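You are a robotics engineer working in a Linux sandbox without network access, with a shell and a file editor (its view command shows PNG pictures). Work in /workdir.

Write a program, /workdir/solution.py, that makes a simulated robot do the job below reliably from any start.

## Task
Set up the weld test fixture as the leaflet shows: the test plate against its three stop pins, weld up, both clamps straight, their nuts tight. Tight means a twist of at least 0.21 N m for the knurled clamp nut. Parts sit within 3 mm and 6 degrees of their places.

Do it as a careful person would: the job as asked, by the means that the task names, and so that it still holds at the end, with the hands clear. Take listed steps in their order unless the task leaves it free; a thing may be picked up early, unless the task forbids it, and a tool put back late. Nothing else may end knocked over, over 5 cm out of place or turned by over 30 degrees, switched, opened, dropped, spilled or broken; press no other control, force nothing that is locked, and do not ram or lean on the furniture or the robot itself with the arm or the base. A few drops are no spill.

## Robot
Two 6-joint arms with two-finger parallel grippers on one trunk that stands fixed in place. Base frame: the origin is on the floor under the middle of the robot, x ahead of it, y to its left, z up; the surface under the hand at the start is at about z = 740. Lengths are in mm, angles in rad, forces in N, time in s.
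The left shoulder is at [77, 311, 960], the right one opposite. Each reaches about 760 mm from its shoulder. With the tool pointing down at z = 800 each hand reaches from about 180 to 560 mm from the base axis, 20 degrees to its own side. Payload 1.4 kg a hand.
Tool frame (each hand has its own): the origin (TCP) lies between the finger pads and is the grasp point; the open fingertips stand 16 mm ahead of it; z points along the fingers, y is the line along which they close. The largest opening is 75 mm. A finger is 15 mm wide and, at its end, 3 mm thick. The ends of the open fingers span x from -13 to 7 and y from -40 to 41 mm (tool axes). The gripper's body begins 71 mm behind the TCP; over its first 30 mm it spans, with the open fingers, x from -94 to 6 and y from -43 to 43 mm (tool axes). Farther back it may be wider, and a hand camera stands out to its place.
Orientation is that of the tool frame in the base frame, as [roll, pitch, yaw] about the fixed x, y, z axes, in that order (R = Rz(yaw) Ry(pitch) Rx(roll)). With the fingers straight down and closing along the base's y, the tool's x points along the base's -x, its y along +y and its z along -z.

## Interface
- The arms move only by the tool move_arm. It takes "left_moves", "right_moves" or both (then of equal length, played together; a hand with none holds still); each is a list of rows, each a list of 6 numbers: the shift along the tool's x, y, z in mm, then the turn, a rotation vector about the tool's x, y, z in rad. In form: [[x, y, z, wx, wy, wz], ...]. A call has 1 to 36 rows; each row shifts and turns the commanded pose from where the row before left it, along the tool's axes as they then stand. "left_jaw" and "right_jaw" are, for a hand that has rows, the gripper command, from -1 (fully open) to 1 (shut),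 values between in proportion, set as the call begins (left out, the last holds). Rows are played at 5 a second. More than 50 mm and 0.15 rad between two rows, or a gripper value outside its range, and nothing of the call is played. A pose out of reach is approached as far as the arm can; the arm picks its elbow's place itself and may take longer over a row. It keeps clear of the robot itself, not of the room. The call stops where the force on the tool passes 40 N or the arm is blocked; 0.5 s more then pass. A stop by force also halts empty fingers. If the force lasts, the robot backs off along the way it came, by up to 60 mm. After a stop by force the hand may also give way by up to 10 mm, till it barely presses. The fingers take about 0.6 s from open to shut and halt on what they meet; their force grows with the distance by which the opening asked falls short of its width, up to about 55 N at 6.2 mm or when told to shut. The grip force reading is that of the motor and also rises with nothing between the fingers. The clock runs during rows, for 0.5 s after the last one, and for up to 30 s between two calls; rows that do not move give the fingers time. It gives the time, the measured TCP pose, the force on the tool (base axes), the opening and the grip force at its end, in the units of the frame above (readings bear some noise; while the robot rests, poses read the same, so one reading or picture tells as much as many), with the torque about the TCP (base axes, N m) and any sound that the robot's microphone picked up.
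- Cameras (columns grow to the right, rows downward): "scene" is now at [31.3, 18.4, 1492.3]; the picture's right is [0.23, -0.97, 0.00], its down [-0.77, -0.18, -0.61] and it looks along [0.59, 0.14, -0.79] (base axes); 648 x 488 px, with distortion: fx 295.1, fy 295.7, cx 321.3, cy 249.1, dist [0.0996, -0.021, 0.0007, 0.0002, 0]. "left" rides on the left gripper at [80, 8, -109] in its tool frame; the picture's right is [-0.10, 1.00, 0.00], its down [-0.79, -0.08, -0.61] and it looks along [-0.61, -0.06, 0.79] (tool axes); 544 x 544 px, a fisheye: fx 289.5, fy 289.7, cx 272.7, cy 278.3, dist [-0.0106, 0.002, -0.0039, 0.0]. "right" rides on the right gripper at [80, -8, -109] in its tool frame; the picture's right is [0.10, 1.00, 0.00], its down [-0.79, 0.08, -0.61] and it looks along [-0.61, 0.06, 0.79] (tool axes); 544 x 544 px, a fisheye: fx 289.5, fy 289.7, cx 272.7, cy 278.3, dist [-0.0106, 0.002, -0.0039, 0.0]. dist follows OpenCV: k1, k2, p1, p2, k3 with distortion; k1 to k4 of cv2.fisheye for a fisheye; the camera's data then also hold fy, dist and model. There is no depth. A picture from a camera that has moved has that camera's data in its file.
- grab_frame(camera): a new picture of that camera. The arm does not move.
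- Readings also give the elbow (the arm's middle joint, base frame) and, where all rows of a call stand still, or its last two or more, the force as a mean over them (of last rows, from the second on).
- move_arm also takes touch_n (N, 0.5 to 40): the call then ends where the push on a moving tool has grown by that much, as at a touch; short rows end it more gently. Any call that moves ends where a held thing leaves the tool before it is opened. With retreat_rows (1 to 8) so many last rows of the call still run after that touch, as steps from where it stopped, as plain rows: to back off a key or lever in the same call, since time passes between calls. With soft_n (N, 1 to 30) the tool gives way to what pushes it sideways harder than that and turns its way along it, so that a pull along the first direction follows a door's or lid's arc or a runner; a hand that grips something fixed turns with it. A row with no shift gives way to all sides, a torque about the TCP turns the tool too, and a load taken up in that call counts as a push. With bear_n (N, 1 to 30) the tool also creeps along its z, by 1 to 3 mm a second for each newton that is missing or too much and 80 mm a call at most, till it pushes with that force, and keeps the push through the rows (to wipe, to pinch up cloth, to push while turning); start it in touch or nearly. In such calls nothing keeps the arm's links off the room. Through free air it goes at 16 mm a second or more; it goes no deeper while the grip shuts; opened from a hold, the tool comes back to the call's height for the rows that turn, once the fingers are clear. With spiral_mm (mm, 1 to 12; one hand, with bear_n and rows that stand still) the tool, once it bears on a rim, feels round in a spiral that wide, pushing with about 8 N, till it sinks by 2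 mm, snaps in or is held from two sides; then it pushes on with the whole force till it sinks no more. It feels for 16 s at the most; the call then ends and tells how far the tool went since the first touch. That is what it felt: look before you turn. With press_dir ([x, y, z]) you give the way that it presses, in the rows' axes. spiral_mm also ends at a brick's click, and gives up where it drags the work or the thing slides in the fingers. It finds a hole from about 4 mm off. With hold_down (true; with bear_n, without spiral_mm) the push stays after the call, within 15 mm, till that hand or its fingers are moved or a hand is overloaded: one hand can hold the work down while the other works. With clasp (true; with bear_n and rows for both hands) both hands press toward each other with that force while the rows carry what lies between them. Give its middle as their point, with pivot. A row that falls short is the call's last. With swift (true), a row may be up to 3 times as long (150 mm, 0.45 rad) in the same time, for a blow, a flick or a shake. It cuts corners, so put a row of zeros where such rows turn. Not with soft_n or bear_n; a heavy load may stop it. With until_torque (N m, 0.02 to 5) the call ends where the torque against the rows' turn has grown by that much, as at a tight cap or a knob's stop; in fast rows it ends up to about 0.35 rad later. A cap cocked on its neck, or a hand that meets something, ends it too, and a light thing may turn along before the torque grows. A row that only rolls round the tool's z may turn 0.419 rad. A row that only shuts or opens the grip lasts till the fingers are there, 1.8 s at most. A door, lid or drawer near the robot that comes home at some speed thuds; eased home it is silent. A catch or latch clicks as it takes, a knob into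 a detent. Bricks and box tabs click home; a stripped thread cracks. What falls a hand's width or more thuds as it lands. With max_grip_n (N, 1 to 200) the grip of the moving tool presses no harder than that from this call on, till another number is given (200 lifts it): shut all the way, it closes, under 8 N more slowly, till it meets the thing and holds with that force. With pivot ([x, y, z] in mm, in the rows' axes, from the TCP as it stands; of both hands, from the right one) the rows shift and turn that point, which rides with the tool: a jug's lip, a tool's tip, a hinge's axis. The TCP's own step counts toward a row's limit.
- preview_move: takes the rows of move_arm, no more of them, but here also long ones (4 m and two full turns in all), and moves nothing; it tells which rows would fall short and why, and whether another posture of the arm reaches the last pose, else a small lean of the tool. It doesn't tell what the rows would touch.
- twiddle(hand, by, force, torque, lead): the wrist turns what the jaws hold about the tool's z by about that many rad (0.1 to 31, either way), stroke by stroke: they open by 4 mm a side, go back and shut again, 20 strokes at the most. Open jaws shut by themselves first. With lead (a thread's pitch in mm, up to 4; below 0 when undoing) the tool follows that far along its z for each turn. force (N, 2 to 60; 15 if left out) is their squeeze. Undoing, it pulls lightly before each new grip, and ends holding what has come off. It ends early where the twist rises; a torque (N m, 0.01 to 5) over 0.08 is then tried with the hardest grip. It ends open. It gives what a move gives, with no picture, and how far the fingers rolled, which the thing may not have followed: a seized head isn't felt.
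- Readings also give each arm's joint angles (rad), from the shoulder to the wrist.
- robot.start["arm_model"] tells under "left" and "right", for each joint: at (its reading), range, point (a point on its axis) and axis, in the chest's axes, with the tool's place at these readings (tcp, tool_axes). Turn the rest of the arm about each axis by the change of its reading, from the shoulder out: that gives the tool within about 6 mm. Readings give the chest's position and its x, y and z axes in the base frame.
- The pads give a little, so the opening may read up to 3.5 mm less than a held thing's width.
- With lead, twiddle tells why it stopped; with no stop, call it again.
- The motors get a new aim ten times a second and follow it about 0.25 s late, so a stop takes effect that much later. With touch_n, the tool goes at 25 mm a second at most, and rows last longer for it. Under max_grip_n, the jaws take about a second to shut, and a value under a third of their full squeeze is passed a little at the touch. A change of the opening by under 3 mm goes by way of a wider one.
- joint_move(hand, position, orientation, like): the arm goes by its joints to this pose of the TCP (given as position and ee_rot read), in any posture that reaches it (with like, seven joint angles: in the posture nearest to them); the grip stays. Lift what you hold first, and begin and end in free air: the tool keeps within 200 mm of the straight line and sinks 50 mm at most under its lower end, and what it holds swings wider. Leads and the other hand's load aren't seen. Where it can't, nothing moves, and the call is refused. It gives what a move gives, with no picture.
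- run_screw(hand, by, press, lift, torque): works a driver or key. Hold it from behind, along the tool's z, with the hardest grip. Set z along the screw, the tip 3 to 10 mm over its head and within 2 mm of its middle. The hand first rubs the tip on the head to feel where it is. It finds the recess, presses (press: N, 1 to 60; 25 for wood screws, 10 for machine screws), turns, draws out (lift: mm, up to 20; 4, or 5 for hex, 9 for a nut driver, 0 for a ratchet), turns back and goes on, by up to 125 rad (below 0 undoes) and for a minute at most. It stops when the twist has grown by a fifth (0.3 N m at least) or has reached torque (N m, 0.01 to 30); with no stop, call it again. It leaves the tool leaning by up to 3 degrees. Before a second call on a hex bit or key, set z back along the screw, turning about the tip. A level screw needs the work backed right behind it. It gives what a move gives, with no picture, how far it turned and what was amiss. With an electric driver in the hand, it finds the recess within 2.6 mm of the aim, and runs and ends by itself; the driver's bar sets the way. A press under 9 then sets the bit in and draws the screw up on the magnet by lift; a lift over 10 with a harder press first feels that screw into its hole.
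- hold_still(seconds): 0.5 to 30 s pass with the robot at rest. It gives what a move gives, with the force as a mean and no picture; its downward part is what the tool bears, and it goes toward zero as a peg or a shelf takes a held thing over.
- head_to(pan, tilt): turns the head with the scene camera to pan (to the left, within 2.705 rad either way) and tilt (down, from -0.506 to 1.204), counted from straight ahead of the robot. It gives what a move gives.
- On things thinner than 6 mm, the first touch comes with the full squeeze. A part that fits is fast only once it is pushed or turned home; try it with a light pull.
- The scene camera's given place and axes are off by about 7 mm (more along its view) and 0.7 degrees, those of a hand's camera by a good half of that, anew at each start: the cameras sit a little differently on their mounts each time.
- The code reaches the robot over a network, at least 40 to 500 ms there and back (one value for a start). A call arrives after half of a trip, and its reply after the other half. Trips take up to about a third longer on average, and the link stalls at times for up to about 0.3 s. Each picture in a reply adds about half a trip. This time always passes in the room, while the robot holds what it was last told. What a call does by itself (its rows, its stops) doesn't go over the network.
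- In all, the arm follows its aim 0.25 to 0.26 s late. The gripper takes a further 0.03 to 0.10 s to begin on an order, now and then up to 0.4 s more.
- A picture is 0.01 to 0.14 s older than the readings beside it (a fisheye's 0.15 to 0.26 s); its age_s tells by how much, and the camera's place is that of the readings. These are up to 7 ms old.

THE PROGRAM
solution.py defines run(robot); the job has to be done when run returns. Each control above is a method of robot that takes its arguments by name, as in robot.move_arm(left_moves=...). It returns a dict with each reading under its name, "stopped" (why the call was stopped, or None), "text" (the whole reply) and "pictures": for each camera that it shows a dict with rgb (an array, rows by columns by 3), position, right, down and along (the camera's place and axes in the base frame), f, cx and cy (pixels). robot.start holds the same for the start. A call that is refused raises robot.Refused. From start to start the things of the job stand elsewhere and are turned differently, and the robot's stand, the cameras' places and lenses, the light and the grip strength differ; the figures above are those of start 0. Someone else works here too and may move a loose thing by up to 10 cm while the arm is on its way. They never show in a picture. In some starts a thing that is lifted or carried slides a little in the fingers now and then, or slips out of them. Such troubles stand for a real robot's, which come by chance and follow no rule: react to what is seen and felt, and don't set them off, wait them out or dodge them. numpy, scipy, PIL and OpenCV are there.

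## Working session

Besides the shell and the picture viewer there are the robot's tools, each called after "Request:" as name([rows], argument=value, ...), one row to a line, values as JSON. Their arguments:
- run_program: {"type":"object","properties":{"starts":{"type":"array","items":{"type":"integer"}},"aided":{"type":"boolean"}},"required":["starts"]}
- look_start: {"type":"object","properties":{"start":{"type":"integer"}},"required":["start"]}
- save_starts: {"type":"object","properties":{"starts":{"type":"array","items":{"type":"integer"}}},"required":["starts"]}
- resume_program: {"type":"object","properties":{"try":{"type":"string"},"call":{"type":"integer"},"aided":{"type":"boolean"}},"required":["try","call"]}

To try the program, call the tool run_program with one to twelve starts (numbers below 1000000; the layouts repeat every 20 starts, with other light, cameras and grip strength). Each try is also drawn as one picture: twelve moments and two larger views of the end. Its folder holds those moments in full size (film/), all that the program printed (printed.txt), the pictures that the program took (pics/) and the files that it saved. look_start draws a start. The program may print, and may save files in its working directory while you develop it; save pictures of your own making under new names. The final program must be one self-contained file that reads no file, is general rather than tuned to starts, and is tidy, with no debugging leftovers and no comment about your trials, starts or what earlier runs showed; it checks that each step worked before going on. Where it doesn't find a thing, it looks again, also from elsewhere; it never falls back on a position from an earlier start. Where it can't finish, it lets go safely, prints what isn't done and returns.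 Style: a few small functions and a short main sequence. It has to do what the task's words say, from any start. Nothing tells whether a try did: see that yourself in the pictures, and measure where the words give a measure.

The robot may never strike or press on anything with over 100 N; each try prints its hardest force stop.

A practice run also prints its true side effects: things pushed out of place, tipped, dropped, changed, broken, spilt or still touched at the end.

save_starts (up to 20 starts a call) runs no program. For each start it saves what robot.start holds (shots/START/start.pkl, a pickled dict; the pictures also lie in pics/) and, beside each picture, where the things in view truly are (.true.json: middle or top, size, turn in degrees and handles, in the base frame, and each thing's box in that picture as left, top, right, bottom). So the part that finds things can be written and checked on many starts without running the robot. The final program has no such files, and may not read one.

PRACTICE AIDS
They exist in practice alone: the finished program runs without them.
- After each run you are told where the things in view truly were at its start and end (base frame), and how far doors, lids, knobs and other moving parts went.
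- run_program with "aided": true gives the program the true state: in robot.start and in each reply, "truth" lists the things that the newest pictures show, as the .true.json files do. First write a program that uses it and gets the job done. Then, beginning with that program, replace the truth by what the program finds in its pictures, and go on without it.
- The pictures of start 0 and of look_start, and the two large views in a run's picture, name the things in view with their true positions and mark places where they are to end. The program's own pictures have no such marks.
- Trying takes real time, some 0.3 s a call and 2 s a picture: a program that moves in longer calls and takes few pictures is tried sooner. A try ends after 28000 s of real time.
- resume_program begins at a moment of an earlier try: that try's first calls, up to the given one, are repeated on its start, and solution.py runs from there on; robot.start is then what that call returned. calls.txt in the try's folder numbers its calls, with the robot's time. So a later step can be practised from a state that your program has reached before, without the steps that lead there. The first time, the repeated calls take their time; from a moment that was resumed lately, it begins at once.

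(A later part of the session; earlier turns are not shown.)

```bash
cd /workdir && cat src/j_steps.py src/jj_shield.py src/k_main.py
```

```text
# ---------------------------------------------------------------- the leaflet's steps

TIGHT = .21


def turn_from(seat, part):
    return wrap(yaw_of(part.T) - yaw_of(seat), 2 * np.pi if part.kind == "clamp" else np.pi)


def set_round(cell, part, seat):
    """A peg goes into its hole, a washer over its stud, and a nut onto the start of the thread."""
    height = seat[2, 3] - cell.fixture.T[2, 3]
    rest = THREAD_TOP if part.kind == "nut" else height
    arm, goal = bring(cell, part, raised(seat, rest - height) @ YAWS)
    mate(cell, arm, goal, SHANK if part.kind in PEGS else STUD_TOP - rest)


def check_round(cell, part, seat):
    inspect(cell, part, [seat], 1., 2.)
    if norm(part.T[:3, 3] - seat[:3, 3]) > 2.8:
        raise Trouble(f"a {part.kind} is not seated")


def set_plate(cell, part, seat):
    """Lays the plate on its buttons a little short of the pins, leaning it as far as reach demands."""
    lean, turn, flip = grid(np.arange(0, 22, 3) * DEG, np.arange(-10, 11, 5) * DEG, (0, np.pi))
    goals = np.array([turned(flat(-4.5 - 30 * abs(t), -6 - 15 * abs(t), 14, np.pi / 2 + t + f), (0, -b, 0), (-18, 0, 14))
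                      for b, t, f in zip(lean, turn, flip)])
    arm, goal = bring(cell, part, cell.fixture.T @ goals, (lean / .15) ** 2 + (turn / .08) ** 2)
    #D note("  plate goal", tw(seat, goal))
    hover(cell, arm, goal, 13)
    steady(cell, arm, goal, 13)
    set_down(arm, goal)


def seat_plate(cell, part, seat):
    """Pushes the plate against the two pins behind it and the one at its left end."""
    guesses = [flat(*part.T[:2, 3], seat[2, 3], yaw_of(seat) + turn_from(seat, part))]
    for attempt in range(12):
        inspect(cell, part, guesses, 3.5)
        gaps = part.solids[0].distance(apply(inv(part.T) @ cell.fixture.T, at_height(HOLES["pin"], 20))) - WIDTH["pin"] / 2
        #D note("  gaps", gaps, tw(seat, part.T))
        if gaps.max() < (1.3 if part in cell.placed else .3) + .12 * attempt:
            return
        if gaps[:2].max() > gaps[2] or gaps[:2].min() > 2:
            along = np.clip(8 * (gaps[1] - gaps[0]), -20, 20)
            push(cell, part, (along + gaps[2], 25, 7), yaw_of(cell.fixture.T), np.interp(along, (-26, 26), gaps[:2]) + 2)
        else:
            push(cell, part, (-55, 17, 7), yaw_of(seat), gaps[2] + 2, slant=-.25)
        guesses = [seat, seat @ flat(-gaps[2]), part.T]
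    raise Trouble("the plate does not lie against its pins")


def set_clamp(cell, part, seat):
    turns = np.arange(-36, 37, 4) * DEG
    arm, goal = bring(cell, part, np.array([seat @ flat(yaw=t) for t in turns]), np.abs(turns) * 4)
    mate(cell, arm, goal, STUD_TOP - 26)


def straighten(cell, part, seat):
    """Turns a clamp about its stud by pushing on whichever end stands out to the front."""
    front, extra, turn, guesses = -np.sign(seat[0, 1]), 0., np.inf, [part.T]
    for attempt in range(9):
        inspect(cell, part, guesses + [seat], 4.)
        turn, before = turn_from(seat, part) - .7 * DEG, turn  # the nut will drag it a little clockwise
        #D note("  clamp", tw(seat, part.T))
        if abs(turn) < (2.2 + .2 * attempt + (part in cell.placed)) * DEG:
            return
        extra, lever = extra + .6 if turn / before > .6 else 0., -32 if turn * front < 0 else 16
        play = np.clip(1 + front * twist_between(seat, part.T)[1], 0, 2)
        push(cell, part, (lever, 11 * front, 8), yaw_of(seat) + turn / 2 - front * np.pi / 2, .9 * abs(lever * turn) + play + extra)
        guesses = [seat @ flat(yaw=turn * .6)]
    raise Trouble("a clamp is not straight")


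def around(nut_pose, heading, tilt):
    """Tool poses that have the nut's rim well between the pads."""
    return aimed(apply(nut_pose, (0, 0, 13)), heading, tilt) @ pose(p=(-1, 0, -8))


def plan_stroke(cell, nut, seat):
    """The arm, tilt and headings of the longest easy clockwise stroke around a nut."""
    tilts, headings, strokes = np.arange(25, 58, 4) * DEG, np.arange(147, -148, -7) * DEG, []
    for arm in cell.arms:
        for tilt, costs in zip(tilts, effort(cell, arm, around(seat, headings, tilts[:, None]), 44, cell.without(nut))):
            runs = itertools.groupby(range(len(headings)), lambda i: costs[i] < 3.5)
            strokes += [(arm, tilt, headings[list(run)]) for easy, run in runs if easy]
    if max((len(stroke[2]) for stroke in strokes), default=0) < 4:
        raise Trouble("a nut is out of reach")
    return max(strokes, key=lambda stroke: len(stroke[2]) - 10 * stroke[1])


def recheck(cell, nut):
    """Makes sure that the plate and this nut's clamp still lie right, while they can yet be moved."""
    for part, (kind, place, _, finish) in zip(cell.placed, STEPS):
        if kind == "plate" or (kind == "clamp" and norm(part.T[:2, 3] - nut.T[:2, 3]) < 20):
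            finish(cell, part, cell.fixture.T @ place)


def tighten(cell, nut, seat):
    """Runs the nut down stroke by stroke, then twists it hard until it has withstood more than the twist asked."""
    recheck(cell, nut)
    arm, tilt, headings = plan_stroke(cell, nut, seat)
    #D note("  strokes", arm.side, tilt / DEG, headings[[0, -1]] / DEG)
    height, swept, twists, firm = nut.T[2, 3] - seat[2, 3], headings, [.1] * 9, 0
    for stroke in range(int(14 * 2 * np.pi / np.ptp(headings))):
        nut.T, anew = raised(seat, height), stroke == 0 or arm.stopped
        if anew:
            cell.travel(arm, raised(around(nut.T, swept[-1], tilt), 25), 44)
            cell.park(arm.other)
            cell.look(arm)
        arm.move(*around(nut.T, swept[::-1], tilt), step=8 if anew else 16, opening=44, wait=2, free=False)
        if stroke % 3 == 0 and refit(cell, [cell.look(arm)], [nut], .4, 1.5):
            height = max(nut.T[2, 3] - seat[2, 3], 0)
        swept, squeeze = (headings, 32) if height > .6 else (headings[:11], 200)
        arc = around(raised(seat, height), swept, tilt)
        arm.move(arc[0], arc[0], *arc, step=16, opening=0, free=False, max_grip_n=squeeze)
        #D note("  stroke", stroke, "h %.1f" % height, tw(arc[-1], arm.T), arm.torque[2], arm.opening)
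        height = max(height - PITCH * np.ptp(swept) / (2 * np.pi), 0)
        twists.append(arm.torque[2])
        twist = twists[-1] - np.median(twists)  # less the joints' friction
        firm += (height < 1.2) * (3 if twist > 2 * TIGHT else twist > TIGHT or bool(arm.stopped))
        if firm >= 3:
            break
    let_go(arm, 14)
    watch(cell, arm, nut)
    check_round(cell, nut, seat)
    #D for b, step in zip(cell.placed, STEPS):
    #D     if b.kind == "plate" or (b.kind == "clamp" and norm(b.T[:2, 3] - nut.T[:2, 3]) < 20): inspect(cell, b, [b.T], 3.); note("  after", b.kind, tw(cell.fixture.T @ step[1], b.T))
    if firm < 3:
        raise Trouble("a nut does not get tight")


# ---------------------------------------------------------------- the shield and its stand

SHIELD_GRIP, SHIELD_ENDS = np.array([-58., 0., 58.]), np.array([(-75., 0, 0), (75., 0, 0)])
SHIELD_HOLDS = pinching(SHIELD_GRIP, 0, np.arange(45, 79, 3) * DEG)


def grip_shield(cell, part, onward=0.):
    """Shuts the wide-open jaws on one end of the shield, which turns it as far as reach demands; gives its stand."""
    arm, (flip, turn) = cell.right, grid((0, np.pi), np.arange(-45, 46, 2) * DEG)
    pivots = np.minimum(31 / np.tan(np.abs(turn)) - 75, 20)
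    starts = np.array([flat(yaw=f) @ turned(np.eye(4), UP * t, np.array([x, 0, 0])) for f, t, x in zip(flip, turn, pivots)])
    cost = effort(cell, arm, plumb(part.T) @ starts[:, None] @ SHIELD_HOLDS, 75, cell.without(part))
    cost += (turn[:, None] / .22) ** 2 + onward
    start, hold = np.unravel_index(cost.argmin(), cost.shape)
    #D note("  shield plan %.1f turn %.0f" % (cost.min(), turn[start] / DEG), ht(plumb(part.T) @ starts[start] @ SHIELD_HOLDS[hold]))
    if cost.min() > 2 * HARD or not upright(part):
        raise Trouble("the shield cannot be gripped as it lies")
    stand = next((b for b in cell.things if b.kind == "stand" and norm(b.T[:2, 3] - part.T[:2, 3]) < 45), None)
    grip(cell, arm, part, starts[start] @ SHIELD_HOLDS[hold], 75, (WIDTH["shield"], 10))
    arm.grip = inv(SHIELD_HOLDS[hold])
    arm.estimate()
    if stand:
        cell.displaced.setdefault(stand, stand.T)
        stand.T = flat(*part.T[:2, 3], stand.T[2, 3], yaw_of(part.T))
    return stand


def drag_stand(cell, stand, liking):
    """Slides the stand by the gripped shield, by the best-liked shift that room and reach allow."""
    arm, things = cell.right, cell.without(stand, cell.right.held)
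    rim = at_height(apply(stand.T, stand.solids[0].points)[:, :2], BENCH_Z + 4)

    def merit(shift):
        room = gap(np.vstack(np.linspace(rim, rim + shift, 7)[1:]), things)
        return liking(shift) + 5 * min(room, 8) - min(effort(cell, arm, shifted(arm.T, shift), 10, things), 99)

    shift = max(grid(range(-120, 121, 10), range(-120, 121, 15), [0]).T, key=merit)
    arm.reach(shifted(arm.T, shift))
    #D note("  DRAG", shift, arm.held.T[:2, 3] - stand.T[:2, 3], arm.force)
    stand.T = flat(*arm.held.T[:2, 3], stand.T[2, 3], yaw_of(arm.held.T))


def make_room(cell, part):
    """Slides the shield aside with its stand if it bars the hand's way to the part, or its view; tells whether it did."""
    shield = next(b for b in cell.things if b.kind == "shield")
    if not shield.holder or norm(shield.middle - part.middle) > 200:
        return False
    pair, points = together(cell, shield), patch_of(part.middle - 6 * UP, part.solids[0].radius)
    _, arm, tool, opening = best_of(rough_holds(cell, part, cell.without(part, *pair)))

    def freedom(shift):
        shifts, eye = shift + at_height(circle(8, sides=4), 0), (raised(tool, 20) @ arm.mount)[:3, 3]
        hidden = np.mean([cast(eye - s, unit(points - eye), pair)[0] < norm(points - eye) for s in shifts])
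        return min(cell.clearance(arm, shifted(tool, -shifts), opening, pair, floor=0).min(), 5) - 30 * hidden

    #D note("  freedom %.1f" % freedom(np.zeros(3)))
    if freedom(np.zeros(3)) > -14:
        return False
    drag_stand(cell, grip_shield(cell, shield), lambda shift: freedom(shift) - norm(shift) / 20)
    let_go(cell.right, 20)
    shield.T, shield.holder = raised(pair[-1].T, -14), pair[-1]
    return True


def take_shield(cell, part, onward):
    """Lifts the shield out, leaving the stand where the push that turns it back will bring it home."""
    stand = grip_shield(cell, part, onward)
    if stand:
        home = cell.displaced[stand]
        way = home[:3, 3] - stand.T[:3, 3] - (35 * abs(turn_from(home, stand)), 0, 0)
        drag_stand(cell, stand, lambda shift: -max(norm(shift - way), 12) / 3 - norm(shift) / 20)
    lift(cell.right, 30)


def straddling(cell, part, seat):
    """The right hand's pose, and its opening, in which the fingers loosely hold the seated shield plumb."""
    turn, tilt = grid(np.arange(0, 46, 2) * DEG, np.arange(56, 80, 3) * DEG)
    tools = pinching(apply(seat, SHIELD_GRIP + 5 * UP - np.outer(np.tan(turn), (0, 6.5, 0))), yaw_of(seat) - turn, tilt)
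    cost = effort(cell, cell.right, tools, 16, cell.without(part)) + 8 * turn
    #D note("  straddle", cost.min(), ht(tools[cost.argmin()]))
    return tools[cost.argmin()], 4.5 + 16 * np.tan(turn[cost.argmin()])


def lodge(cell, arm, goal):
    """Feels the leaning shield's lower edge into the slot's mouth, right corner first; tells whether the slot holds it."""
    part, axes, corner = arm.held, cell.fixture.T[:3, :3], apply(goal, SHIELD_ENDS[0])
    landing, aim = np.array([3.5, 7.]), np.array([2., 7., 5.])

    def go(step=(0, 0), pitch=4., yaw=-.7, press=2.):
        lag = reached() - aim
        aim[:] += (*step, np.clip(lag[2] - press - .3 * max(lag[0], 0), max(-2, -9 - aim[2]), 0))
        arm.move(shifted(turned(goal, axes @ (pitch, 0, yaw) * DEG, corner), axes @ aim) @ inv(arm.grip), step=2, turn=.01, free=False)
        #D note("  lodge", aim, pitch, yaw, "->", reached(), tw(goal, part.T)[3:], arm.force)

    def reached():
        return (apply(part.T, SHIELD_ENDS[0]) - corner) @ axes

    go(press=-np.inf)
    measure(cell, arm, 1.)
    for _ in range(5):  # down onto the rail behind the slot
        go(.6 * (landing - reached()[:2]))
    slack, level = reached()[0] - aim[0], reached()[2]
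    for _ in range(12):  # back until it sinks in, or the slot's near wall stops it
        x, _, z = reached()
        if -6 < x < aim[0] + slack + 7 and (z > level - 1.3 or x > 2):
            go((-2, 0))
    if not -6 < reached()[0] < 4:
        return False
    go((reached()[0] - aim[0] - slack - 3, 0), press=3.5)
    go(press=3.5)
    go((0, -5 - aim[1]))  # along to the slot's end
    for pitch, yaw in ((3, 0), (2, -.7), (1.5, 1), (.5, -.7), (0, 1), (0, 0)):
        go((0, .4), pitch, yaw)
    #D g = arm.grip; measure(cell, arm, 1.); note("     seen", apply(inv(goal) @ part.T, [(-75, 0, 0), (75, 0, 0)]).ravel()); arm.grip = g; arm.estimate()
    return -6 < reached()[0] < 4


def set_shield(cell, part, seat):
    """Lodges the shield in the slot, leaning as far as reach demands, and tips it upright between the loosened fingers."""
    arm, leans = cell.right, np.arange(4, 36, 2) * DEG
    goals = np.array([raised(seat, RAIL_TOP) @ pose(rot((-lean, 0, 0))) for lean in leans])
    if not arm.held:
        take_shield(cell, part, np.min(effort(cell, arm, goals @ SHIELD_HOLDS[:, None], 16, cell.without(part)) + leans * 12, 1))
    goal = goals[np.argmin(effort(cell, arm, goals @ inv(arm.grip), 16, cell.without(part)) + leans * 12)]
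    #D note("  lean", tw(seat, goal))
    hover(cell, arm, goal, 12)
    if lodge(cell, arm, goal):
        lodged, (tool, opening), arm.held = arm.T, straddling(cell, part, seat), None
        arm.move(lodged, step=2, free=False)
        arm.set_jaws(opening + 2)
        arm.move(tool, step=2, turn=.02, free=False)
        #D note("  uprighted", tw(tool, arm.T), arm.force)
        with contextlib.suppress(Lost):
            if sighted(cell, part, seat)[0][:, 2].min() < RAIL_TOP / 2:
                return
        arm.move(lodged, step=2, turn=.02, free=False)
        arm.held = part
        arm.set_jaws(0)
    lift(arm, 25)
    raise Trouble("the shield has missed its slot")


def sighted(cell, part, seat):
    """Looks how the shield stands in or on the rail: where its lower corners are, and how it leans."""
    stances = [(0, 0, 0, lean, 0, 0) for lean in (0, -.04, .04, -.085, .085)]
    stances += [(x, 0, z, lean, pitch, 0) for x, z, pitch in ((0, RAIL_TOP, 0), (3, 6.3, -.085), (-3, 6.3, .085)) for lean in (-.04, .04)]
    inspect(cell, part, [nudged(seat, np.array(stance)) for stance in stances], 2., 2.)
    #D note("  ends", apply(inv(seat) @ part.T, SHIELD_ENDS).ravel(), tw(seat, part.T))
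    return apply(inv(seat) @ part.T, SHIELD_ENDS), twist_between(seat, part.T)[3]


def seat_shield(cell, part, seat):
    """With the fingers astride it, slides the shield along while an end rides on the rail, and stands it plumb."""
    arm, (astride, opening) = cell.right, straddling(cell, part, seat)
    tool, balance = astride if norm(arm.T[:3, 3] - astride[:3, 3]) < 15 else None, .7 * DEG
    for attempt in range(30):
        ends, lean = sighted(cell, part, seat)
        riding, across = ends[:, 2].max() > 5, apply(inv(seat), part.middle)[1]
        if tool is None:
            if not riding and abs(lean) < 2.6 * DEG and abs(across) < 2.4:
                return
            balance = np.clip(balance - np.sign(lean) * .4 * DEG, -1.5 * DEG, 2 * DEG)
            cell.travel(arm, raised(astride, 25), opening + 20)
            cell.look(arm)
            tool = arm.reach(astride)
            arm.set_jaws(opening + 2)
        elif riding:
            slide = seat[:3, 0] * np.sign(ends[0, 2] - ends[1, 2]) * (abs(ends[:, 0].mean()) + 4)
            arm.move(shifted(tool, slide), step=1.5, wait=3, opening=1.5, free=False)
            #D note("  slid", slide, tw(tool, arm.T), arm.opening, arm.force)
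            arm.move(tool, step=3, wait=3, opening=opening + 4, free=False)
        elif abs(lean - balance) > (.6 + .02 * attempt) * DEG:
            tool = shifted(tool, seat[:3, 1] * np.clip(50 * (lean - balance), -2.5, 2.5))
            arm.move(tool, step=1, free=False)
        else:
            let_go(arm, 18)
            tool = None
    raise Trouble("the shield does not stand plumb in its slot")


def turn_back(cell, stand, home):
    """Pushes the shield's stand round again if the grip on the shield has turned it much."""
    guesses = [stand.T, home]
    for _ in range(4):
        inspect(cell, stand, guesses, 8., views=[look_closely(cell, patch_of(stand.T[:3, 3], 80))])
        turn, side = turn_from(home, stand), -np.sign(stand.T[0, 1])
        #D note("  STAND", tw(home, stand.T))
        if abs(turn) < 18 * DEG:
            return
        end = side * np.sign(turn)
        push(cell, stand, (72 * end, 22 * side, -9), yaw_of(stand.T) - side * np.pi / 2 - turn / 3, 115 * (abs(turn) - .15))
        guesses = [turned(stand.T, -UP * turn * share, apply(stand.T, (-40 * end, 0, 0))) for share in (.25, .5, .75, 1)]
    raise Trouble("the shield's stand is still turned")


# ---------------------------------------------------------------- getting over mishaps

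def tumbles(part):
    """The ways in which a dropped part may lie on a level face."""
    def lying(x, y, span):
        return spun(resting(part, rot((x * DEG, y * DEG, 0))), span, 18)

    if part.kind in ROUND:
        return lying(0, 0, 2) + lying(0, 180, 2) + lying(0, 90, 360)
    span = 360 if part.kind == "clamp" else 180
    return lying(0, 0, span) + lying(90, 0, span) * (part.kind != "plate")


def is_there(cell, part):
    """Looks at where the part seems to be from two sides, and if it is there, learns how it lies."""
    points = patch_of(part.middle, .8 * part.solids[0].radius)
    first = look_closely(cell, points)
    quality = pin_down([first, look_closely(cell, points, first.eye)], cell.without(part), part, tumbles(part))
    if part.kind in ("clamp", "washer", "shield") and part.T[2, 2] < 0:
        part.T = turned(part.T, part.T[:3, 0] * np.pi, part.middle)  # these are the same either way up
    return quality > .43


def find_again(cell, part, seat):
    """Looks for a part where it was, at its seat, and then all over the bench, however it may have come to lie."""
    views, refuted, last_seen, rest = [], [], part.T, part.T if part.last_rest is None else part.last_rest
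    cell.things = cell.without(part)
    views.append(look_closely(cell, patch_of((*last_seen[:2, 3], BENCH_Z + BLOCK), 70)))
    for part.T in (rest, seat):
        if norm(part.T[:2, 3] - last_seen[:2, 3]) < 25 and refit(cell, views, [part], 3., 2.) > .7:
            return cell.things.append(part)
    part.holder = None
    for view in itertools.chain(views, overviews(cell)):
        quality, T = Evidence(view, cell.things + refuted).find(part, tumbles(part))
        if quality > .05:
            part.T = T
            refuted.append(make(part.kind, T))
            if is_there(cell, part):
                #D note("  FOUND", part.T[:3, 3], part.T[:3, 2] * 100)
                return cell.things.append(part)
    part.T = last_seen
    raise Trouble(f"the {part.kind} is not to be found")


def is_at(seat, part):
    """Whether the part lies so near its seat that the second half of its step can bring it home."""
    across, above, lean = dict(plate=(15, 2.8, 3), nut=(3, 12, 8), shield=(10, 10, 9)).get(part.kind, (2.8, 2.8, 9))
    offset = part.T[:3, 3] - seat[:3, 3]
    return part.T[2, 2] > np.cos(lean * DEG) and norm(offset[:2]) < across and -2.8 < offset[2] < above


def free_hands(cell, keep=None):
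    for arm in cell.arms:
        if arm.held and arm.held.kind != keep:
            put_aside(cell, arm)
        elif not arm.held and arm.T[2, 3] < BENCH_Z + 110:
            let_go(arm)


def recover(cell, part, seat):
    """Gets the hands free and the places of things known again; tells whether the part is at its seat."""
    free_hands(cell, keep="shield")
    if cell.right.held:
        return False
    find_moved(cell, *([] if part.holder else [part]))
    find_again(cell, part, seat)
    return is_at(seat, part)


def do_step(cell, kind, place, put, finish):
    part, seat = next(b for b in cell.without(*cell.placed) if b.kind == kind), cell.fixture.T @ place
    #D note("STEP", kind, place[:3, 3])
    for attempt in range(ATTEMPTS):
        try:
            if not (attempt and recover(cell, part, seat)):
                put(cell, part, seat)
            finish(cell, part, seat)
            #D note("  RESULT", kind, tw(seat, part.T))
            return cell.placed.append(part)
        except (Trouble, cell.robot.Refused) as trouble:
            print(f"Trying again: {trouble}.")
            #D note("TROUBLE", trouble, [f.name for f in _tb.extract_tb(trouble.__traceback__)])
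    raise Trouble(f"the {kind} could not be set")


# ---------------------------------------------------------------- the job

ATTEMPTS = 7
#D ATTEMPTS = 5
STEPS = [*((kind, flat(*hole), set_round, check_round) for kind in PEGS for hole in HOLES[kind]),
         ("plate", flat(0, 0, 14, np.pi / 2), set_plate, seat_plate),
         *(("clamp", flat(0, side * STUD_Y, 26, -side * np.pi / 2), set_clamp, straighten) for side in (1, -1)),
         *(("washer", flat(0, side * STUD_Y, 38), set_round, check_round) for side in (1, -1)),
         *(("nut", flat(0, side * STUD_Y, 46), set_round, tighten) for side in (1, -1)),
         ("shield", flat(SLOT_X, 0, 0, np.pi / 2), set_shield, seat_shield)]


def assemble(cell):
    for step in STEPS[len(cell.placed):]:
        do_step(cell, *step)
        #D checkpoint(cell, step[0])
    for stand, home in cell.displaced.items():
        turn_back(cell, stand, home)


def clear_hands(cell):
    for action in (free_hands, lambda c: c.park(c.right), lambda c: c.park(c.left)) * 2:
        with contextlib.suppress(Trouble, cell.robot.Refused):
            action(cell)


def run(robot):
    #D cell = restore(robot, RESUME)[0] if RESUME else Cell(robot); """
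    cell = Cell(robot)
    #D """
    try:
        #D if not RESUME: survey(cell); checkpoint(cell, "survey")
        #D """
        survey(cell)
        #D """
        assemble(cell)
        print("The fixture is set up.")
    except (Trouble, robot.Refused) as trouble:
        print(f"Stopped: {trouble}. Not done:", ", ".join(step[0] for step in STEPS[len(cell.placed):]) or "tidying up")
    clear_hands(cell)
```

```bash
cd /workdir && cat src/f_cell.py src/h_planning.py src/i_handling.py
```

```text
# ---------------------------------------------------------------- seeing and moving in the work cell

def line(A, B, step=12., turn=.1):
    """Poses along the straight way from A to B."""
    twist = twist_between(A, B)
    n = int(max(norm(twist[:3]) / step, norm(twist[3:]) / turn)) + 1
    return np.array([nudged(A, twist * s) for s in np.linspace(0, 1, n + 1)])


def raised(T, height):
    return shifted(T, UP * height)


class Cell:
    """The robot and what it knows of the things on the bench."""

    def __init__(self, robot):
        self.robot = robot
        self.arms = self.left, self.right = Arm(robot, "left"), Arm(robot, "right")
        self.left.other, self.right.other = self.right, self.left
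        self.fixture = make("fixture")
        self.things, self.placed, self.calibrated = [make("trunk", np.eye(4))], [], False
        self.displaced = {}  # where things stood before the work shifted them

    def without(self, *bodies):
        return [b for b in self.things if b not in bodies]

    def scene_picture(self, pan=0.):
        self.robot.head_to(pan=pan, tilt=.95)
        view = View(self.robot.grab_frame(camera="scene")["pictures"]["scene"])
        if self.fixture in self.things:
            self.anchor(view, np.array([12, 12, 3, .002, .002, .012]), self.fixture.T)
        view.hands = [arm.body() for arm in self.arms]
        return view

    def picture(self, arm):
        if not (arm.settled and arm.other.settled):
            reply = self.robot.hold_still(seconds=.5)
            for each in self.arms:
                each.take(reply)
                each.estimate()
                each.settled = True
        view = View(self.robot.grab_frame(camera=arm.side)["pictures"][arm.side])
        arm.reading = view.T @ inv(arm.given_mount)
        return arm.carry(view)

    def anchor(self, view, spread, frame=None):
        """Corrects the view's pose by the fixture, if that shows well."""
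        before = view.T
        fit = Fit([view], [self.fixture], self.things, spread, of_camera=True, frame=frame)
        if fit.share > .5 and fit.count > 40:
            return fit
        view.T = before
        return None

    def look(self, arm):
        """A hand picture; where it shows the fixture, it also calibrates the arm."""
        view = self.picture(arm)
        fit = self.anchor(view, 1.3 * arm.calibration.spread(arm.reading))
        #D was = arm.T
        if fit:
            arm.calibration.observe(arm.reading, view.T @ inv(arm.mount), fit.information)
        view.anchored = bool(fit)
        #D arm.estimate(); note("  look", arm.side, bool(fit) and "%.2f/%d" % (fit.share, fit.count), tw(was, arm.T))
        return arm.carry(view)

    def clearance(self, arm, tools, opening, things, load=None, floor=BENCH_Z):
        """For each tool pose, the room in mm between each bit of the hand or its load and the things or bench."""
        centres, radii, wanted = arm.spheres(tools, opening)
        radii = radii + wanted
        if load is not None:
            centres = np.concatenate([centres, load @ tools[:, :3, :3].transpose(0, 2, 1) + tools[:, None, :3, 3]], 1)
            radii = np.r_[radii, np.zeros(len(load))]
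        room = np.minimum(centres[..., 2] - floor - radii, 25)
        radii = np.broadcast_to(radii, room.shape)
        for body in things:
            local = apply(inv(body.T), centres)
            for solid in body.solids:
                near = norm(local - solid.middle) < solid.radius + radii + room
                room[near] = np.minimum(room[near], solid.distance(local[near]) - radii[near] - 12 * (body.kind == "hand"))
        return room

    def route(self, arm, goal, height):
        """Up to a height, drawn in as far as reach demands, across by the joints, and down to the goal."""
        def top(T):
            inward = unit((arm.shoulder - apply(T, -WRIST_TO_TOOL)) * (1, 1, 0))
            poses = shifted(raised(T, max(height - T[2, 3], 0)), np.outer(range(0, 150, 5), inward))
            return poses[np.minimum(arm.calibration.joints_for(poses)[1], min(arm.calibration.joints_for(T)[1], 0)).argmax()]

        start = arm.calibration.true_pose(arm.command)
        tops = top(start), top(goal)
        joints = inverse(np.array(tops), arm.sign)[0]
        across = forward(np.linspace(*joints, int(np.abs(joints[1] - joints[0]).max() / .03) + 2), arm.sign)[0]
        return np.concatenate([line(start, tops[0]), across, line(tops[1], goal)])

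    def ready_jaws(self, arm, opening):
        """Lifts the hand until nothing is in the fingers' way, and sets their opening."""
        tools = shifted(arm.T, np.outer(range(0, 90, 10), UP))
        room = np.min([self.clearance(arm, tools, width, self.things).min(1) for width in np.linspace(arm.opening, opening, 6)], 0)
        level = np.minimum(room, 4).argmax()
        if level:
            arm.move(tools[level], step=15)
        arm.set_jaws(opening, 2)

    def travel(self, arm, goal, opening=None, make_way=True):
        """Moves by the lowest way that keeps clear of everything; the other arm makes way or is avoided."""
        if opening is not None and abs(opening - arm.opening) > 2:
            self.ready_jaws(arm, opening)
        things, best = self.without(arm.held) + ([] if make_way else [arm.other.body()]), (-np.inf, None)
        for height in (0, 810, 830, 855, 880, 920, 970, 1030):
            path = self.route(arm, goal, height)
            room = self.clearance(arm, path, arm.opening, things, arm.load()).min(1)
            gone = np.r_[0, np.cumsum(norm(np.diff(path[:, :2, 3], axis=0)))]
            wanted = np.minimum(np.minimum(room[0] + .3 * gone, room[-1] + .3 * (gone[-1] - gone)) - 4, 15)
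            spare = arm.calibration.joints_for(path)[1]
            merit = min((room - wanted).min(), 100 * (spare.min() - min(spare[0], spare[-1], 0) + .08))
            best = best_of([best, (merit, path)])
            if merit >= 0:
                break
        #D note("  travel", arm.side, goal[:3, 3], "top %.0f" % best[1][:, 2, 3].max(), "merit %.1f" % best[0])
        if best[0] < -14:
            raise Trouble(f"no free way for the {arm.side} arm")
        if make_way and self.clearance(arm, best[1], arm.opening, [arm.other.body()], arm.load(), floor=0).min() < 8:
            self.park(arm.other)
        arm.follow(best[1])
        if arm.stopped:
            raise Trouble(f"the {arm.side} arm was stopped on its way")

    def park(self, arm):
        goal = aimed((260, 460 * arm.sign, 990), 0, 0)
        if norm(arm.T[:3, 3] - goal[:3, 3]) > 40:
            self.travel(arm, goal, make_way=False)

    def calibrate(self, arm):
        """Learns where the camera sits by the fingers, and where the arm is by the fixture."""
        views, side = [], arm.sign
        for place, heading, tilt in (((-200, 220, 170), -45, 10), ((-90, 150, 130), -45, 30), ((-130, 50, 130), -10, 35),
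                                     ((-40, 170, 130), -60, 50), ((-230, 120, 120), -30, 20), ((-150, 300, 130), -60, 15)):
            self.travel(arm, aimed(apply(self.fixture.T, np.multiply(place, (1, side, 1))), side * heading * DEG, tilt * DEG), 75)
            views.append(self.look(arm))
        if sum(view.anchored for view in views) < 3:
            raise Trouble(f"the {arm.side} camera does not find the fixture")

    def find_mount(self, arm):
        """Fits the open fingers to the hand's own pictures of the bare bench."""
        views = []
        for y in (440, 360):
            self.travel(arm, aimed((330, y * arm.sign, 920), 0, -15 * DEG), 75)
            views.append(self.picture(arm))
            views[-1].T, views[-1].hands = arm.given_mount, []
        model = Body("fingers", fingers(arm.opening, "black"), T=np.eye(4))
        fit = Fit(views, [model], [], np.array([5, 5, 5, .007, .007, .007]), frame=arm.given_mount)
        #D note("mount", arm.side, "%.2f" % fit.share, fit.change * U6)
        if fit.share > .4:
            arm.mount = inv(model.T) @ arm.given_mount


# ---------------------------------------------------------------- choosing grips

YAWS = np.array([flat(yaw=a * DEG) for a in range(-180, 180, 6)])
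SETBACKS = dict(plate=(0, 10), clamp=(0, 16))
HARD = 30.  # effort from which a pose counts as out of reach


def pinching(point, heading, tilt):
    """Tool poses that pinch a point with the finger corners that lie lowest."""
    corner = np.multiply.outer(np.clip(1.4 + 6 * np.sin(tilt), -2, PINCH[0]), (1, 0, 0)) + PINCH * UP
    return aimed(point, heading, tilt) @ pose(p=-corner)


def grid(*axes):
    return np.array(list(itertools.product(*axes)), float).T


def holds(part):
    """Tool poses in the part's frame that grip it squarely, and how much each is disliked."""
    middle, headings = part.solids[0].middle[2], (0,) if part.kind in ROUND else (0, np.pi)
    setback, heading, pitch = grid(SETBACKS.get(part.kind, (0,)), headings, np.arange(-180, 180, 3) * DEG)
    height = middle - min(2, middle / 4) * np.sign(np.cos(pitch))
    return pinching(np.c_[-setback * np.cos(heading), 0 * height, height], heading, pitch), setback / 40


def effort(cell, arm, tools, opening, things):
    """How awkward each tool pose is, by the joints' limits and the room around the hand."""
    shape, tools = tools.shape[:-2], tools.reshape(-1, 4, 4)
    q, spare = arm.calibration.joints_for(tools)
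    spare = np.minimum(spare, arm.calibration.joints_for(raised(tools, 50))[1] + .05)
    cost = (np.maximum(.2 - spare, 0) / .13) ** 2 + .7 * q[:, 5] ** 2 + (np.arccos(-.999 * tools[:, 2, 2]) - .55) ** 2
    reached = (spare > -.06) & (tools[:, 2, 2] < -.1)
    for some in np.array_split(np.flatnonzero(reached), reached.sum() // 500 + 1) if reached.any() else ():
        room = cell.clearance(arm, tools[some], opening, things)
        cost[some] += np.maximum(-room.min(1), 0) ** 2 + .2 * np.exp(-np.maximum(room, 0) / 3).sum(1)
    return np.where(reached, cost, np.inf).reshape(shape)


def open_width(part):
    return WIDTH[part.kind] * 1.2 + 13


def resting(part, R):
    """The pose in which the part, turned by R, touches the plane z = 0."""
    return pose(R, -UP * (part.outline() @ R[2]).min())


def upright(part):
    return part.T[2, 2] > .7


def free_spot(things):
    return max(grid(range(300, 480, 20), range(-120, 121, 20), [BENCH_Z]).T,
               key=lambda p: min(gap(p + 5 * UP, things), 85) - .25 * norm(p[:2] - (400, 0)))


def stopovers(part, things):
    """Poses (rest by yaw) on a free spot of the bench where a part can be gripped anew by either hand."""
    spot, quarters = free_spot(things), range(1 if upright(part) or part.kind not in ROUND else 4)
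    return np.array([shifted(YAWS[::2] @ resting(part, rot((0, k * np.pi / 2, 0))), spot) for k in quarters])


def taking(cell, part, T):
    """The poses that look like T, and for each the effort of gripping the part there, by arm, pose and hold."""
    starts = np.array([S for S in T @ YAWS if abs(S[2, 1]) < .06] if part.kind in ROUND else [T])
    tools, own = holds(part)
    return starts, own + [effort(cell, arm, starts[:, None] @ tools, open_width(part), cell.without(part)) for arm in cell.arms]


def plan(cell, part, goals, dislike):
    """The next leg of the easiest way to one of the goals: arm, hold, first and last pose, and whether it is the last leg."""
    things, (tools, own), (starts, take) = cell.without(part), holds(part), taking(cell, part, part.T)

    def efforts(poses, opening):
        return np.array([effort(cell, arm, poses[:, None] @ tools, opening, things) for arm in cell.arms])

    put = efforts(goals, WIDTH[part.kind] + 7) + np.reshape(dislike, (-1, 1))
    ends, onward = goals, put
    if (take.min(1) + put.min(1)).min() > 6:
        stops = stopovers(part, things)
        ends, via = np.concatenate([goals, *stops]), efforts(np.concatenate(stops), open_width(part))
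        if part.kind in PEGS:
            via[:, :stops.shape[1]] = np.inf  # a peg does not stand on its shank
        for _ in range(3):
            rest = (via + own + onward.min(1)[:, None]).min((0, 2)).reshape(stops.shape[:2]) + 2
            if part.kind in ROUND:
                rest[::2] = rest[::2].min(1, keepdims=True)
            onward = np.concatenate([put, via + rest.reshape(-1, 1)], 1)
    total = take.min(1) + onward.min(1)
    arm, hold = np.unravel_index(total.argmin(), total.shape)
    start, end = take[arm, :, hold].argmin(), onward[arm, :, hold].argmin()
    #D note("  plan", part.kind, cell.arms[arm].side, "take %.1f on %.1f" % (take[arm, start, hold], onward[arm, end, hold]), "direct %.1f" % (take.min(1) + put.min(1)).min(), "from", ht(starts[start] @ tools[hold]), "to", ht(ends[end] @ tools[hold]), end < len(goals))
    if total.min() > 2 * HARD:
        raise Trouble(f"no grip brings the {part.kind} to its place")
    return cell.arms[arm], tools[hold], starts[start], ends[end], end < len(goals)


def worth(arm, T, points, things, other_eye):
    """How well the hand's camera sees the points from a tool pose: from near by, unhidden, and across another view."""
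    camera = T @ arm.mount
    eye, sight = camera[:3, 3], points - camera[:3, 3]
    seen = (cast(eye, unit(sight), things + [arm.body(T)])[0] > norm(sight) - 1) & (unit(sight) @ camera[:3, 2] > .66)
    across = 1 if other_eye is None else norm(np.cross(unit(points.mean(0) - other_eye), unit(sight.mean(0))))
    return seen.mean() * min(across, .85) / max(norm(sight.mean(0)), 190)


def look_closely(cell, points, other_eye=None):
    """A picture of some points on the bench or fixture, from an easy pose of either hand."""
    back, heading, tilt = grid((0, 50, 110, 180), np.arange(-90, 91, 18) * DEG, np.arange(5, 66, 15) * DEG)
    x, y, _ = points.mean(0)
    tools = pinching(np.c_[x - back * np.cos(heading), y - back * np.sin(heading), 855 + 0 * back], heading, tilt)
    cost = np.array([effort(cell, arm, tools, 75, cell.things) + back / 100 for arm in cell.arms]).ravel()
    choices = [(cell.arms[i // len(tools)], tools[i % len(tools)], cost[i]) for i in np.argsort(cost)[:70] if cost[i] < 8]
    if not choices:
        raise Trouble("a part lies out of reach")
    arm, tool, _ = max(choices, key=lambda c: worth(*c[:2], points, cell.things, other_eye) / (15 + c[2]))
    cell.travel(arm, tool, 75)
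    return cell.look(arm)


def patch_of(point, radius):
    return at_height(circle(radius, *point[:2], 12), point[2] + 6)


def watch(cell, worker, part):
    """Brings the other hand's camera to where it sees the part across the worker's own line of sight."""
    helper, points, things = worker.other, apply(part.T, part.outline()), cell.without(part)
    target, hands = points.mean(0), [worker.body(raised(worker.T, h)) for h in (0, -50, 50)]
    bearing, dip, distance, turn, tilt = grid(np.arange(16, 101, 14) * -helper.sign * DEG, (.4, .7), (220, 270, 330, 420),
                                              (0, .4 * helper.sign), (1.15, 1.35))
    tools = aimed(target - aimed((0, 0, 0), bearing, np.pi / 2 - dip)[:, :3, 2] * distance[:, None], bearing + turn, tilt - dip)
    tools = np.concatenate([[helper.T], tools @ pose(p=-helper.mount[:3, 3])])
    fine = (helper.calibration.joints_for(tools)[1] > .03) & (cell.clearance(helper, tools, 75, things + hands).min(1) > 15)
    eye = (worker.T @ worker.mount)[:3, 3]
    ranked = sorted(np.flatnonzero(fine), key=lambda i: -(1 if i else 1.25) * worth(helper, tools[i], points, things + hands[:1], eye))
    #D note("  watch", ranked[:3], fine.sum())
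    for i in itertools.takewhile(bool, ranked[:20]):  # those that are better than staying
        with contextlib.suppress(Trouble):
            return cell.travel(helper, tools[i], 75, make_way=False)


# ---------------------------------------------------------------- handling parts

def refit(cell, views, bodies, spread, rise=0.):
    """Fits resting bodies, as one, to pictures. Gives the share of edges that agree, or 0 and leaves the poses."""
    before, last = [body.T for body in bodies], bodies[-1]
    turn = 0 if last.kind in ROUND and upright(last) else spread / 70
    askew = abs(last.T[2, 2]) < .99999
    lean, enough = .03 * (askew or last.kind == "shield"), .36 if askew and last.kind != "shield" else .45
    fit = Fit(views, bodies, cell.things, np.array([spread, spread, rise, lean, lean, turn]), frame=pose(p=last.T[:3, 3]))
    #D note("  refit", last.kind, "%.2f/%d" % (fit.share, fit.count), fit.change * U6, last.T[:3, 3])
    if fit.share < enough:
        for body, T in zip(bodies, before):
            body.T = T
    return fit.share * (fit.share >= enough)


def measure(cell, arm, spread):
    """Fits the held part to pictures from both hands, which tells how it sits in the fingers."""
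    views, part, pinch = [cell.look(arm.other), cell.look(arm)], arm.held, arm.T @ pose(p=PINCH)
    best, start = (.42, None), part.T
    for scale, slide, swing in [(spread, 0, 0), *itertools.product([3], (0, 5, 10), (0, -.2, .2)), (10, 0, 0)]:
        part.T = turned(raised(start, -slide), arm.T[:3, 1] * swing, pinch[:3, 3])
        fit = Fit(views, [part], cell.things, scale * np.array([1, .7, 1, .005, .02, .005]), frame=pinch)
        if fit.share > best[0]:
            #D note("  measure", part.kind, scale, slide, swing, "%.2f/%d" % (fit.share, fit.count), tw(start, part.T))
            best = fit.share + .1, part.T
        if best[0] > .75:
            break
    if best[1] is None:
        arm.estimate()
        raise Trouble(f"the {part.kind} has shifted in the fingers")
    arm.grip = inv(arm.T) @ best[1]
    arm.estimate()


def grip(cell, arm, part, hold, opening, widths):
    """Comes down on a resting part, looking on the way, and shuts the jaws, which must halt within some widths."""
    def tool(height=0.):
        return raised((plumb(part.T) if part.holder or part.kind == "shield" else part.T) @ hold, height)

    clear = apply(part.T, part.outline())[:, 2].max() - apply(tool(), PINCH)[2] + 9
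    for height, spread in ((65, 7), (clear, 2.5)):
        cell.travel(arm, tool(height), opening)
        views = [cell.look(arm)]
        held_fast = part.holder and refit(cell, views, together(cell, part), spread, 1.2)
        if not (refit(cell, views, [part], .8) if held_fast else refit(cell, views, [part], spread, 1.2)):
            raise Lost(part)
    arm.move(tool(clear), tool(4), step=8, rest=1)
    arm.reach(tool())
    #D note("  at grasp", tw(tool(), arm.T), arm.force)
    arm.set_jaws(0)
    #D note("  closed", tw(tool(), arm.T), arm.force, arm.opening)
    if not max(widths[0] - 4, .8) < arm.opening < widths[-1] + 3.5:
        raise Lost(part)
    arm.held, arm.grip, arm.least_opening = part, inv(arm.T) @ part.T, max(.7 * arm.opening - 2, .8)
    arm.grip[1, 3] -= apply(arm.grip, part.solids[0].middle)[1] * (part.kind in ROUND)
    part.holder, part.last_rest = None, part.T


def lift(arm, height):
    part = arm.held
    arm.move(raised(arm.T, height), step=4, free=False)
    if arm.stopped:
        let_go(arm)
        raise Trouble(f"the {part.kind} is caught")


def let_go(arm, room=8.):
    arm.held = None
    arm.set_jaws(min(arm.opening + 1.5 + room, 75), max_grip_n=200)
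    arm.move(raised(arm.T, 35), step=8, free=False)


def set_down(arm, goal):
    """Lowers the held part until it rests, and lets go of it."""
    part = arm.held
    arm.move(raised(goal, -2) @ inv(arm.grip), step=2.5, free=False)
    #D note("  set down", tw(goal, part.T), arm.force)
    let_go(arm)
    part.T = goal


def put_aside(cell, arm):
    """Lays what the hand holds on a free spot of the bench, tipped so that a flat part will fall flat."""
    part, things, axis = arm.held, cell.without(arm.held), arm.held.T[:3, 2]
    tip = unit(np.cross(axis, UP)) * min(np.arccos(.9999 * axis[2]), .9) * (part.kind not in ROUND)
    goals = shifted(YAWS @ resting(part, rot(tip) @ part.T[:3, :3]), free_spot(things))
    goal = goals[effort(cell, arm, goals @ inv(arm.grip), arm.opening + 10, things).argmin()]
    cell.travel(arm, raised(goal, 15) @ inv(arm.grip))
    set_down(arm, goal)


def bring(cell, part, goals, dislike=0.):
    """Picks the part up in a hold that reaches one of the goals; gives the arm and that goal."""
    for _ in range(8):
        if make_room(cell, part) or dislodge(cell, part):
            continue
        arm, hold, part.T, end, last = plan(cell, part, goals, dislike)
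        grip(cell, arm, part, hold, open_width(part), [WIDTH[part.kind]])
        lift(arm, 18)
        if last:
            return arm, end
        cell.travel(arm, raised(end, 15) @ inv(arm.grip))
        set_down(arm, end)
    raise Trouble(f"the {part.kind} could not be brought within reach")


def hover(cell, arm, goal, height):
    """Holds the part over its goal, in view of both hands."""
    cell.travel(arm, raised(goal, height + 6) @ inv(arm.grip))
    watch(cell, arm, arm.held)
    measure(cell, arm, 1.5)


def steady(cell, arm, goal, height):
    """Moves the held part to just over its goal, and sees where it has truly got to."""
    arm.move(raised(goal, height) @ inv(arm.grip), step=5, rest=1)
    measure(cell, arm, .7)


STAR = [np.zeros(2), *circle(1.6, sides=5)[[0, 2, 4, 1, 3]], *circle(2.8, sides=7)[[0, 2, 4, 6, 1, 3, 5]]]


def rub(arm, goal, level, depth):
    """Presses the held part toward a depth and slides it to and fro over its goal until it has sunk below a level."""
    aim = np.zeros(2)
    for target in STAR:
        for _ in range(3):
            arm.move(shifted(goal, (*aim, depth)) @ inv(arm.grip), step=2.5, free=False)
            offset = arm.held.T[:3, 3] - goal[:3, 3]
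            #D note("  rub", level, aim, tw(goal, arm.held.T), arm.force)
            if offset[2] < level:
                return True
            aim = np.clip(aim + np.clip(target - offset[:2], -2, 2), -7, 7)
            if norm(target - offset[:2]) < .8:
                break
    return False


def mate(cell, arm, goal, entry):
    """Fits the held part into its hole or over its stud, which it meets at a height over the goal, and pushes it home."""
    part = arm.held
    hover(cell, arm, goal, entry + 4)
    for _ in range(5):
        steady(cell, arm, goal, entry + 4)
        #D note("  hover", tw(goal, part.T), arm.force)
        if rub(arm, goal, entry - 1.7, entry - 6) and rub(arm, goal, 4, -2):
            let_go(arm)
            part.T = goal
            return
        lift(arm, goal[2, 3] + entry + 3 - part.T[2, 3])
    raise Trouble(f"the {part.kind} does not go in")


def inspect(cell, part, guesses, spread, rise=0., views=None):
    """Fits a resting part to pictures, by default from both hands, from whichever guess suits best."""
    views, results = views or [cell.look(arm) for arm in cell.arms], []
    for part.T in guesses:
        results.append((refit(cell, views, [part], spread, rise), part.T))
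    share, part.T = max(results, key=lambda result: result[0])
    if not share:
        raise Lost(part)


NOSE = np.array([-3.6, 0., 15.4])  # the edge of the shut fingertips that leads when the tool leans forward


def plan_push(cell, part, point, bearing, distance, angles, tilts):
    """The effort, arm and turn of the shut fingers, among some angles to the push and some tilts, that push most easily."""
    way, start = flat(yaw=bearing)[:3, 0], apply(part.T, point)
    off, tilt = grid(angles, tilts) * DEG
    lead = 2.65 * np.abs(np.sin(off)) + np.maximum(2.2 * np.cos(off), -18 * np.cos(off))
    tools = aimed(-np.outer(lead, way), bearing + off, tilt) @ pose(p=-NOSE)
    cost = np.array([sum(effort(cell, arm, shifted(tools, start + way * s), 0, cell.things if s < 0 else cell.without(part))
                         for s in (-6, *range(10, int(distance), 10), distance)) + off ** 2 for arm in cell.arms])
    return cost.min(), cell.arms[cost.min(1).argmin()], tools[cost.min(0).argmin()]


def push(cell, part, point, bearing, distance, angles=range(-60, 61, 6), tilts=range(45, 76, 3), slant=0.):
    """Pushes with shut fingertips on a point in the part's frame."""
    way, start = flat(yaw=bearing)[:3, 0], apply(part.T, point)
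    cost, arm, tool = plan_push(cell, part, point, bearing, distance, angles, tilts)
    #D note("  push", part.kind, arm.side, "%.1f mm cost %.1f" % (distance, cost), ht(tool))
    if cost > 2 * HARD:
        raise Trouble(f"the {part.kind} cannot be pushed into place")
    cell.travel(arm, shifted(tool, start - 7 * way + 20 * UP), 0)
    watch(cell, arm, part)
    cell.look(arm)
    arm.move(shifted(tool, start - 5 * way), step=6, rest=1)
    stroke, aim = apply(flat(yaw=bearing), (1, slant, 0)), distance - 1
    arm.move(shifted(tool, start - way), shifted(tool, start + aim * stroke), step=1.5, free=False)
    for _ in range(4):
        short = distance - (apply(arm.T, NOSE) - apply(tool, NOSE) - start) @ way
        #D note("  short %.1f" % short)
        if short < .4:
            break
        aim += min(short, 1.)
        arm.move(shifted(tool, start + aim * stroke), free=False)
    #D note("  pushed", tw(shifted(tool, start), arm.T), arm.force)
    back = shifted(tool, start + aim * (stroke - way) - 5 * way)
    arm.move(back, shifted(back, 35 * UP - 10 * way), step=6, free=False)
```

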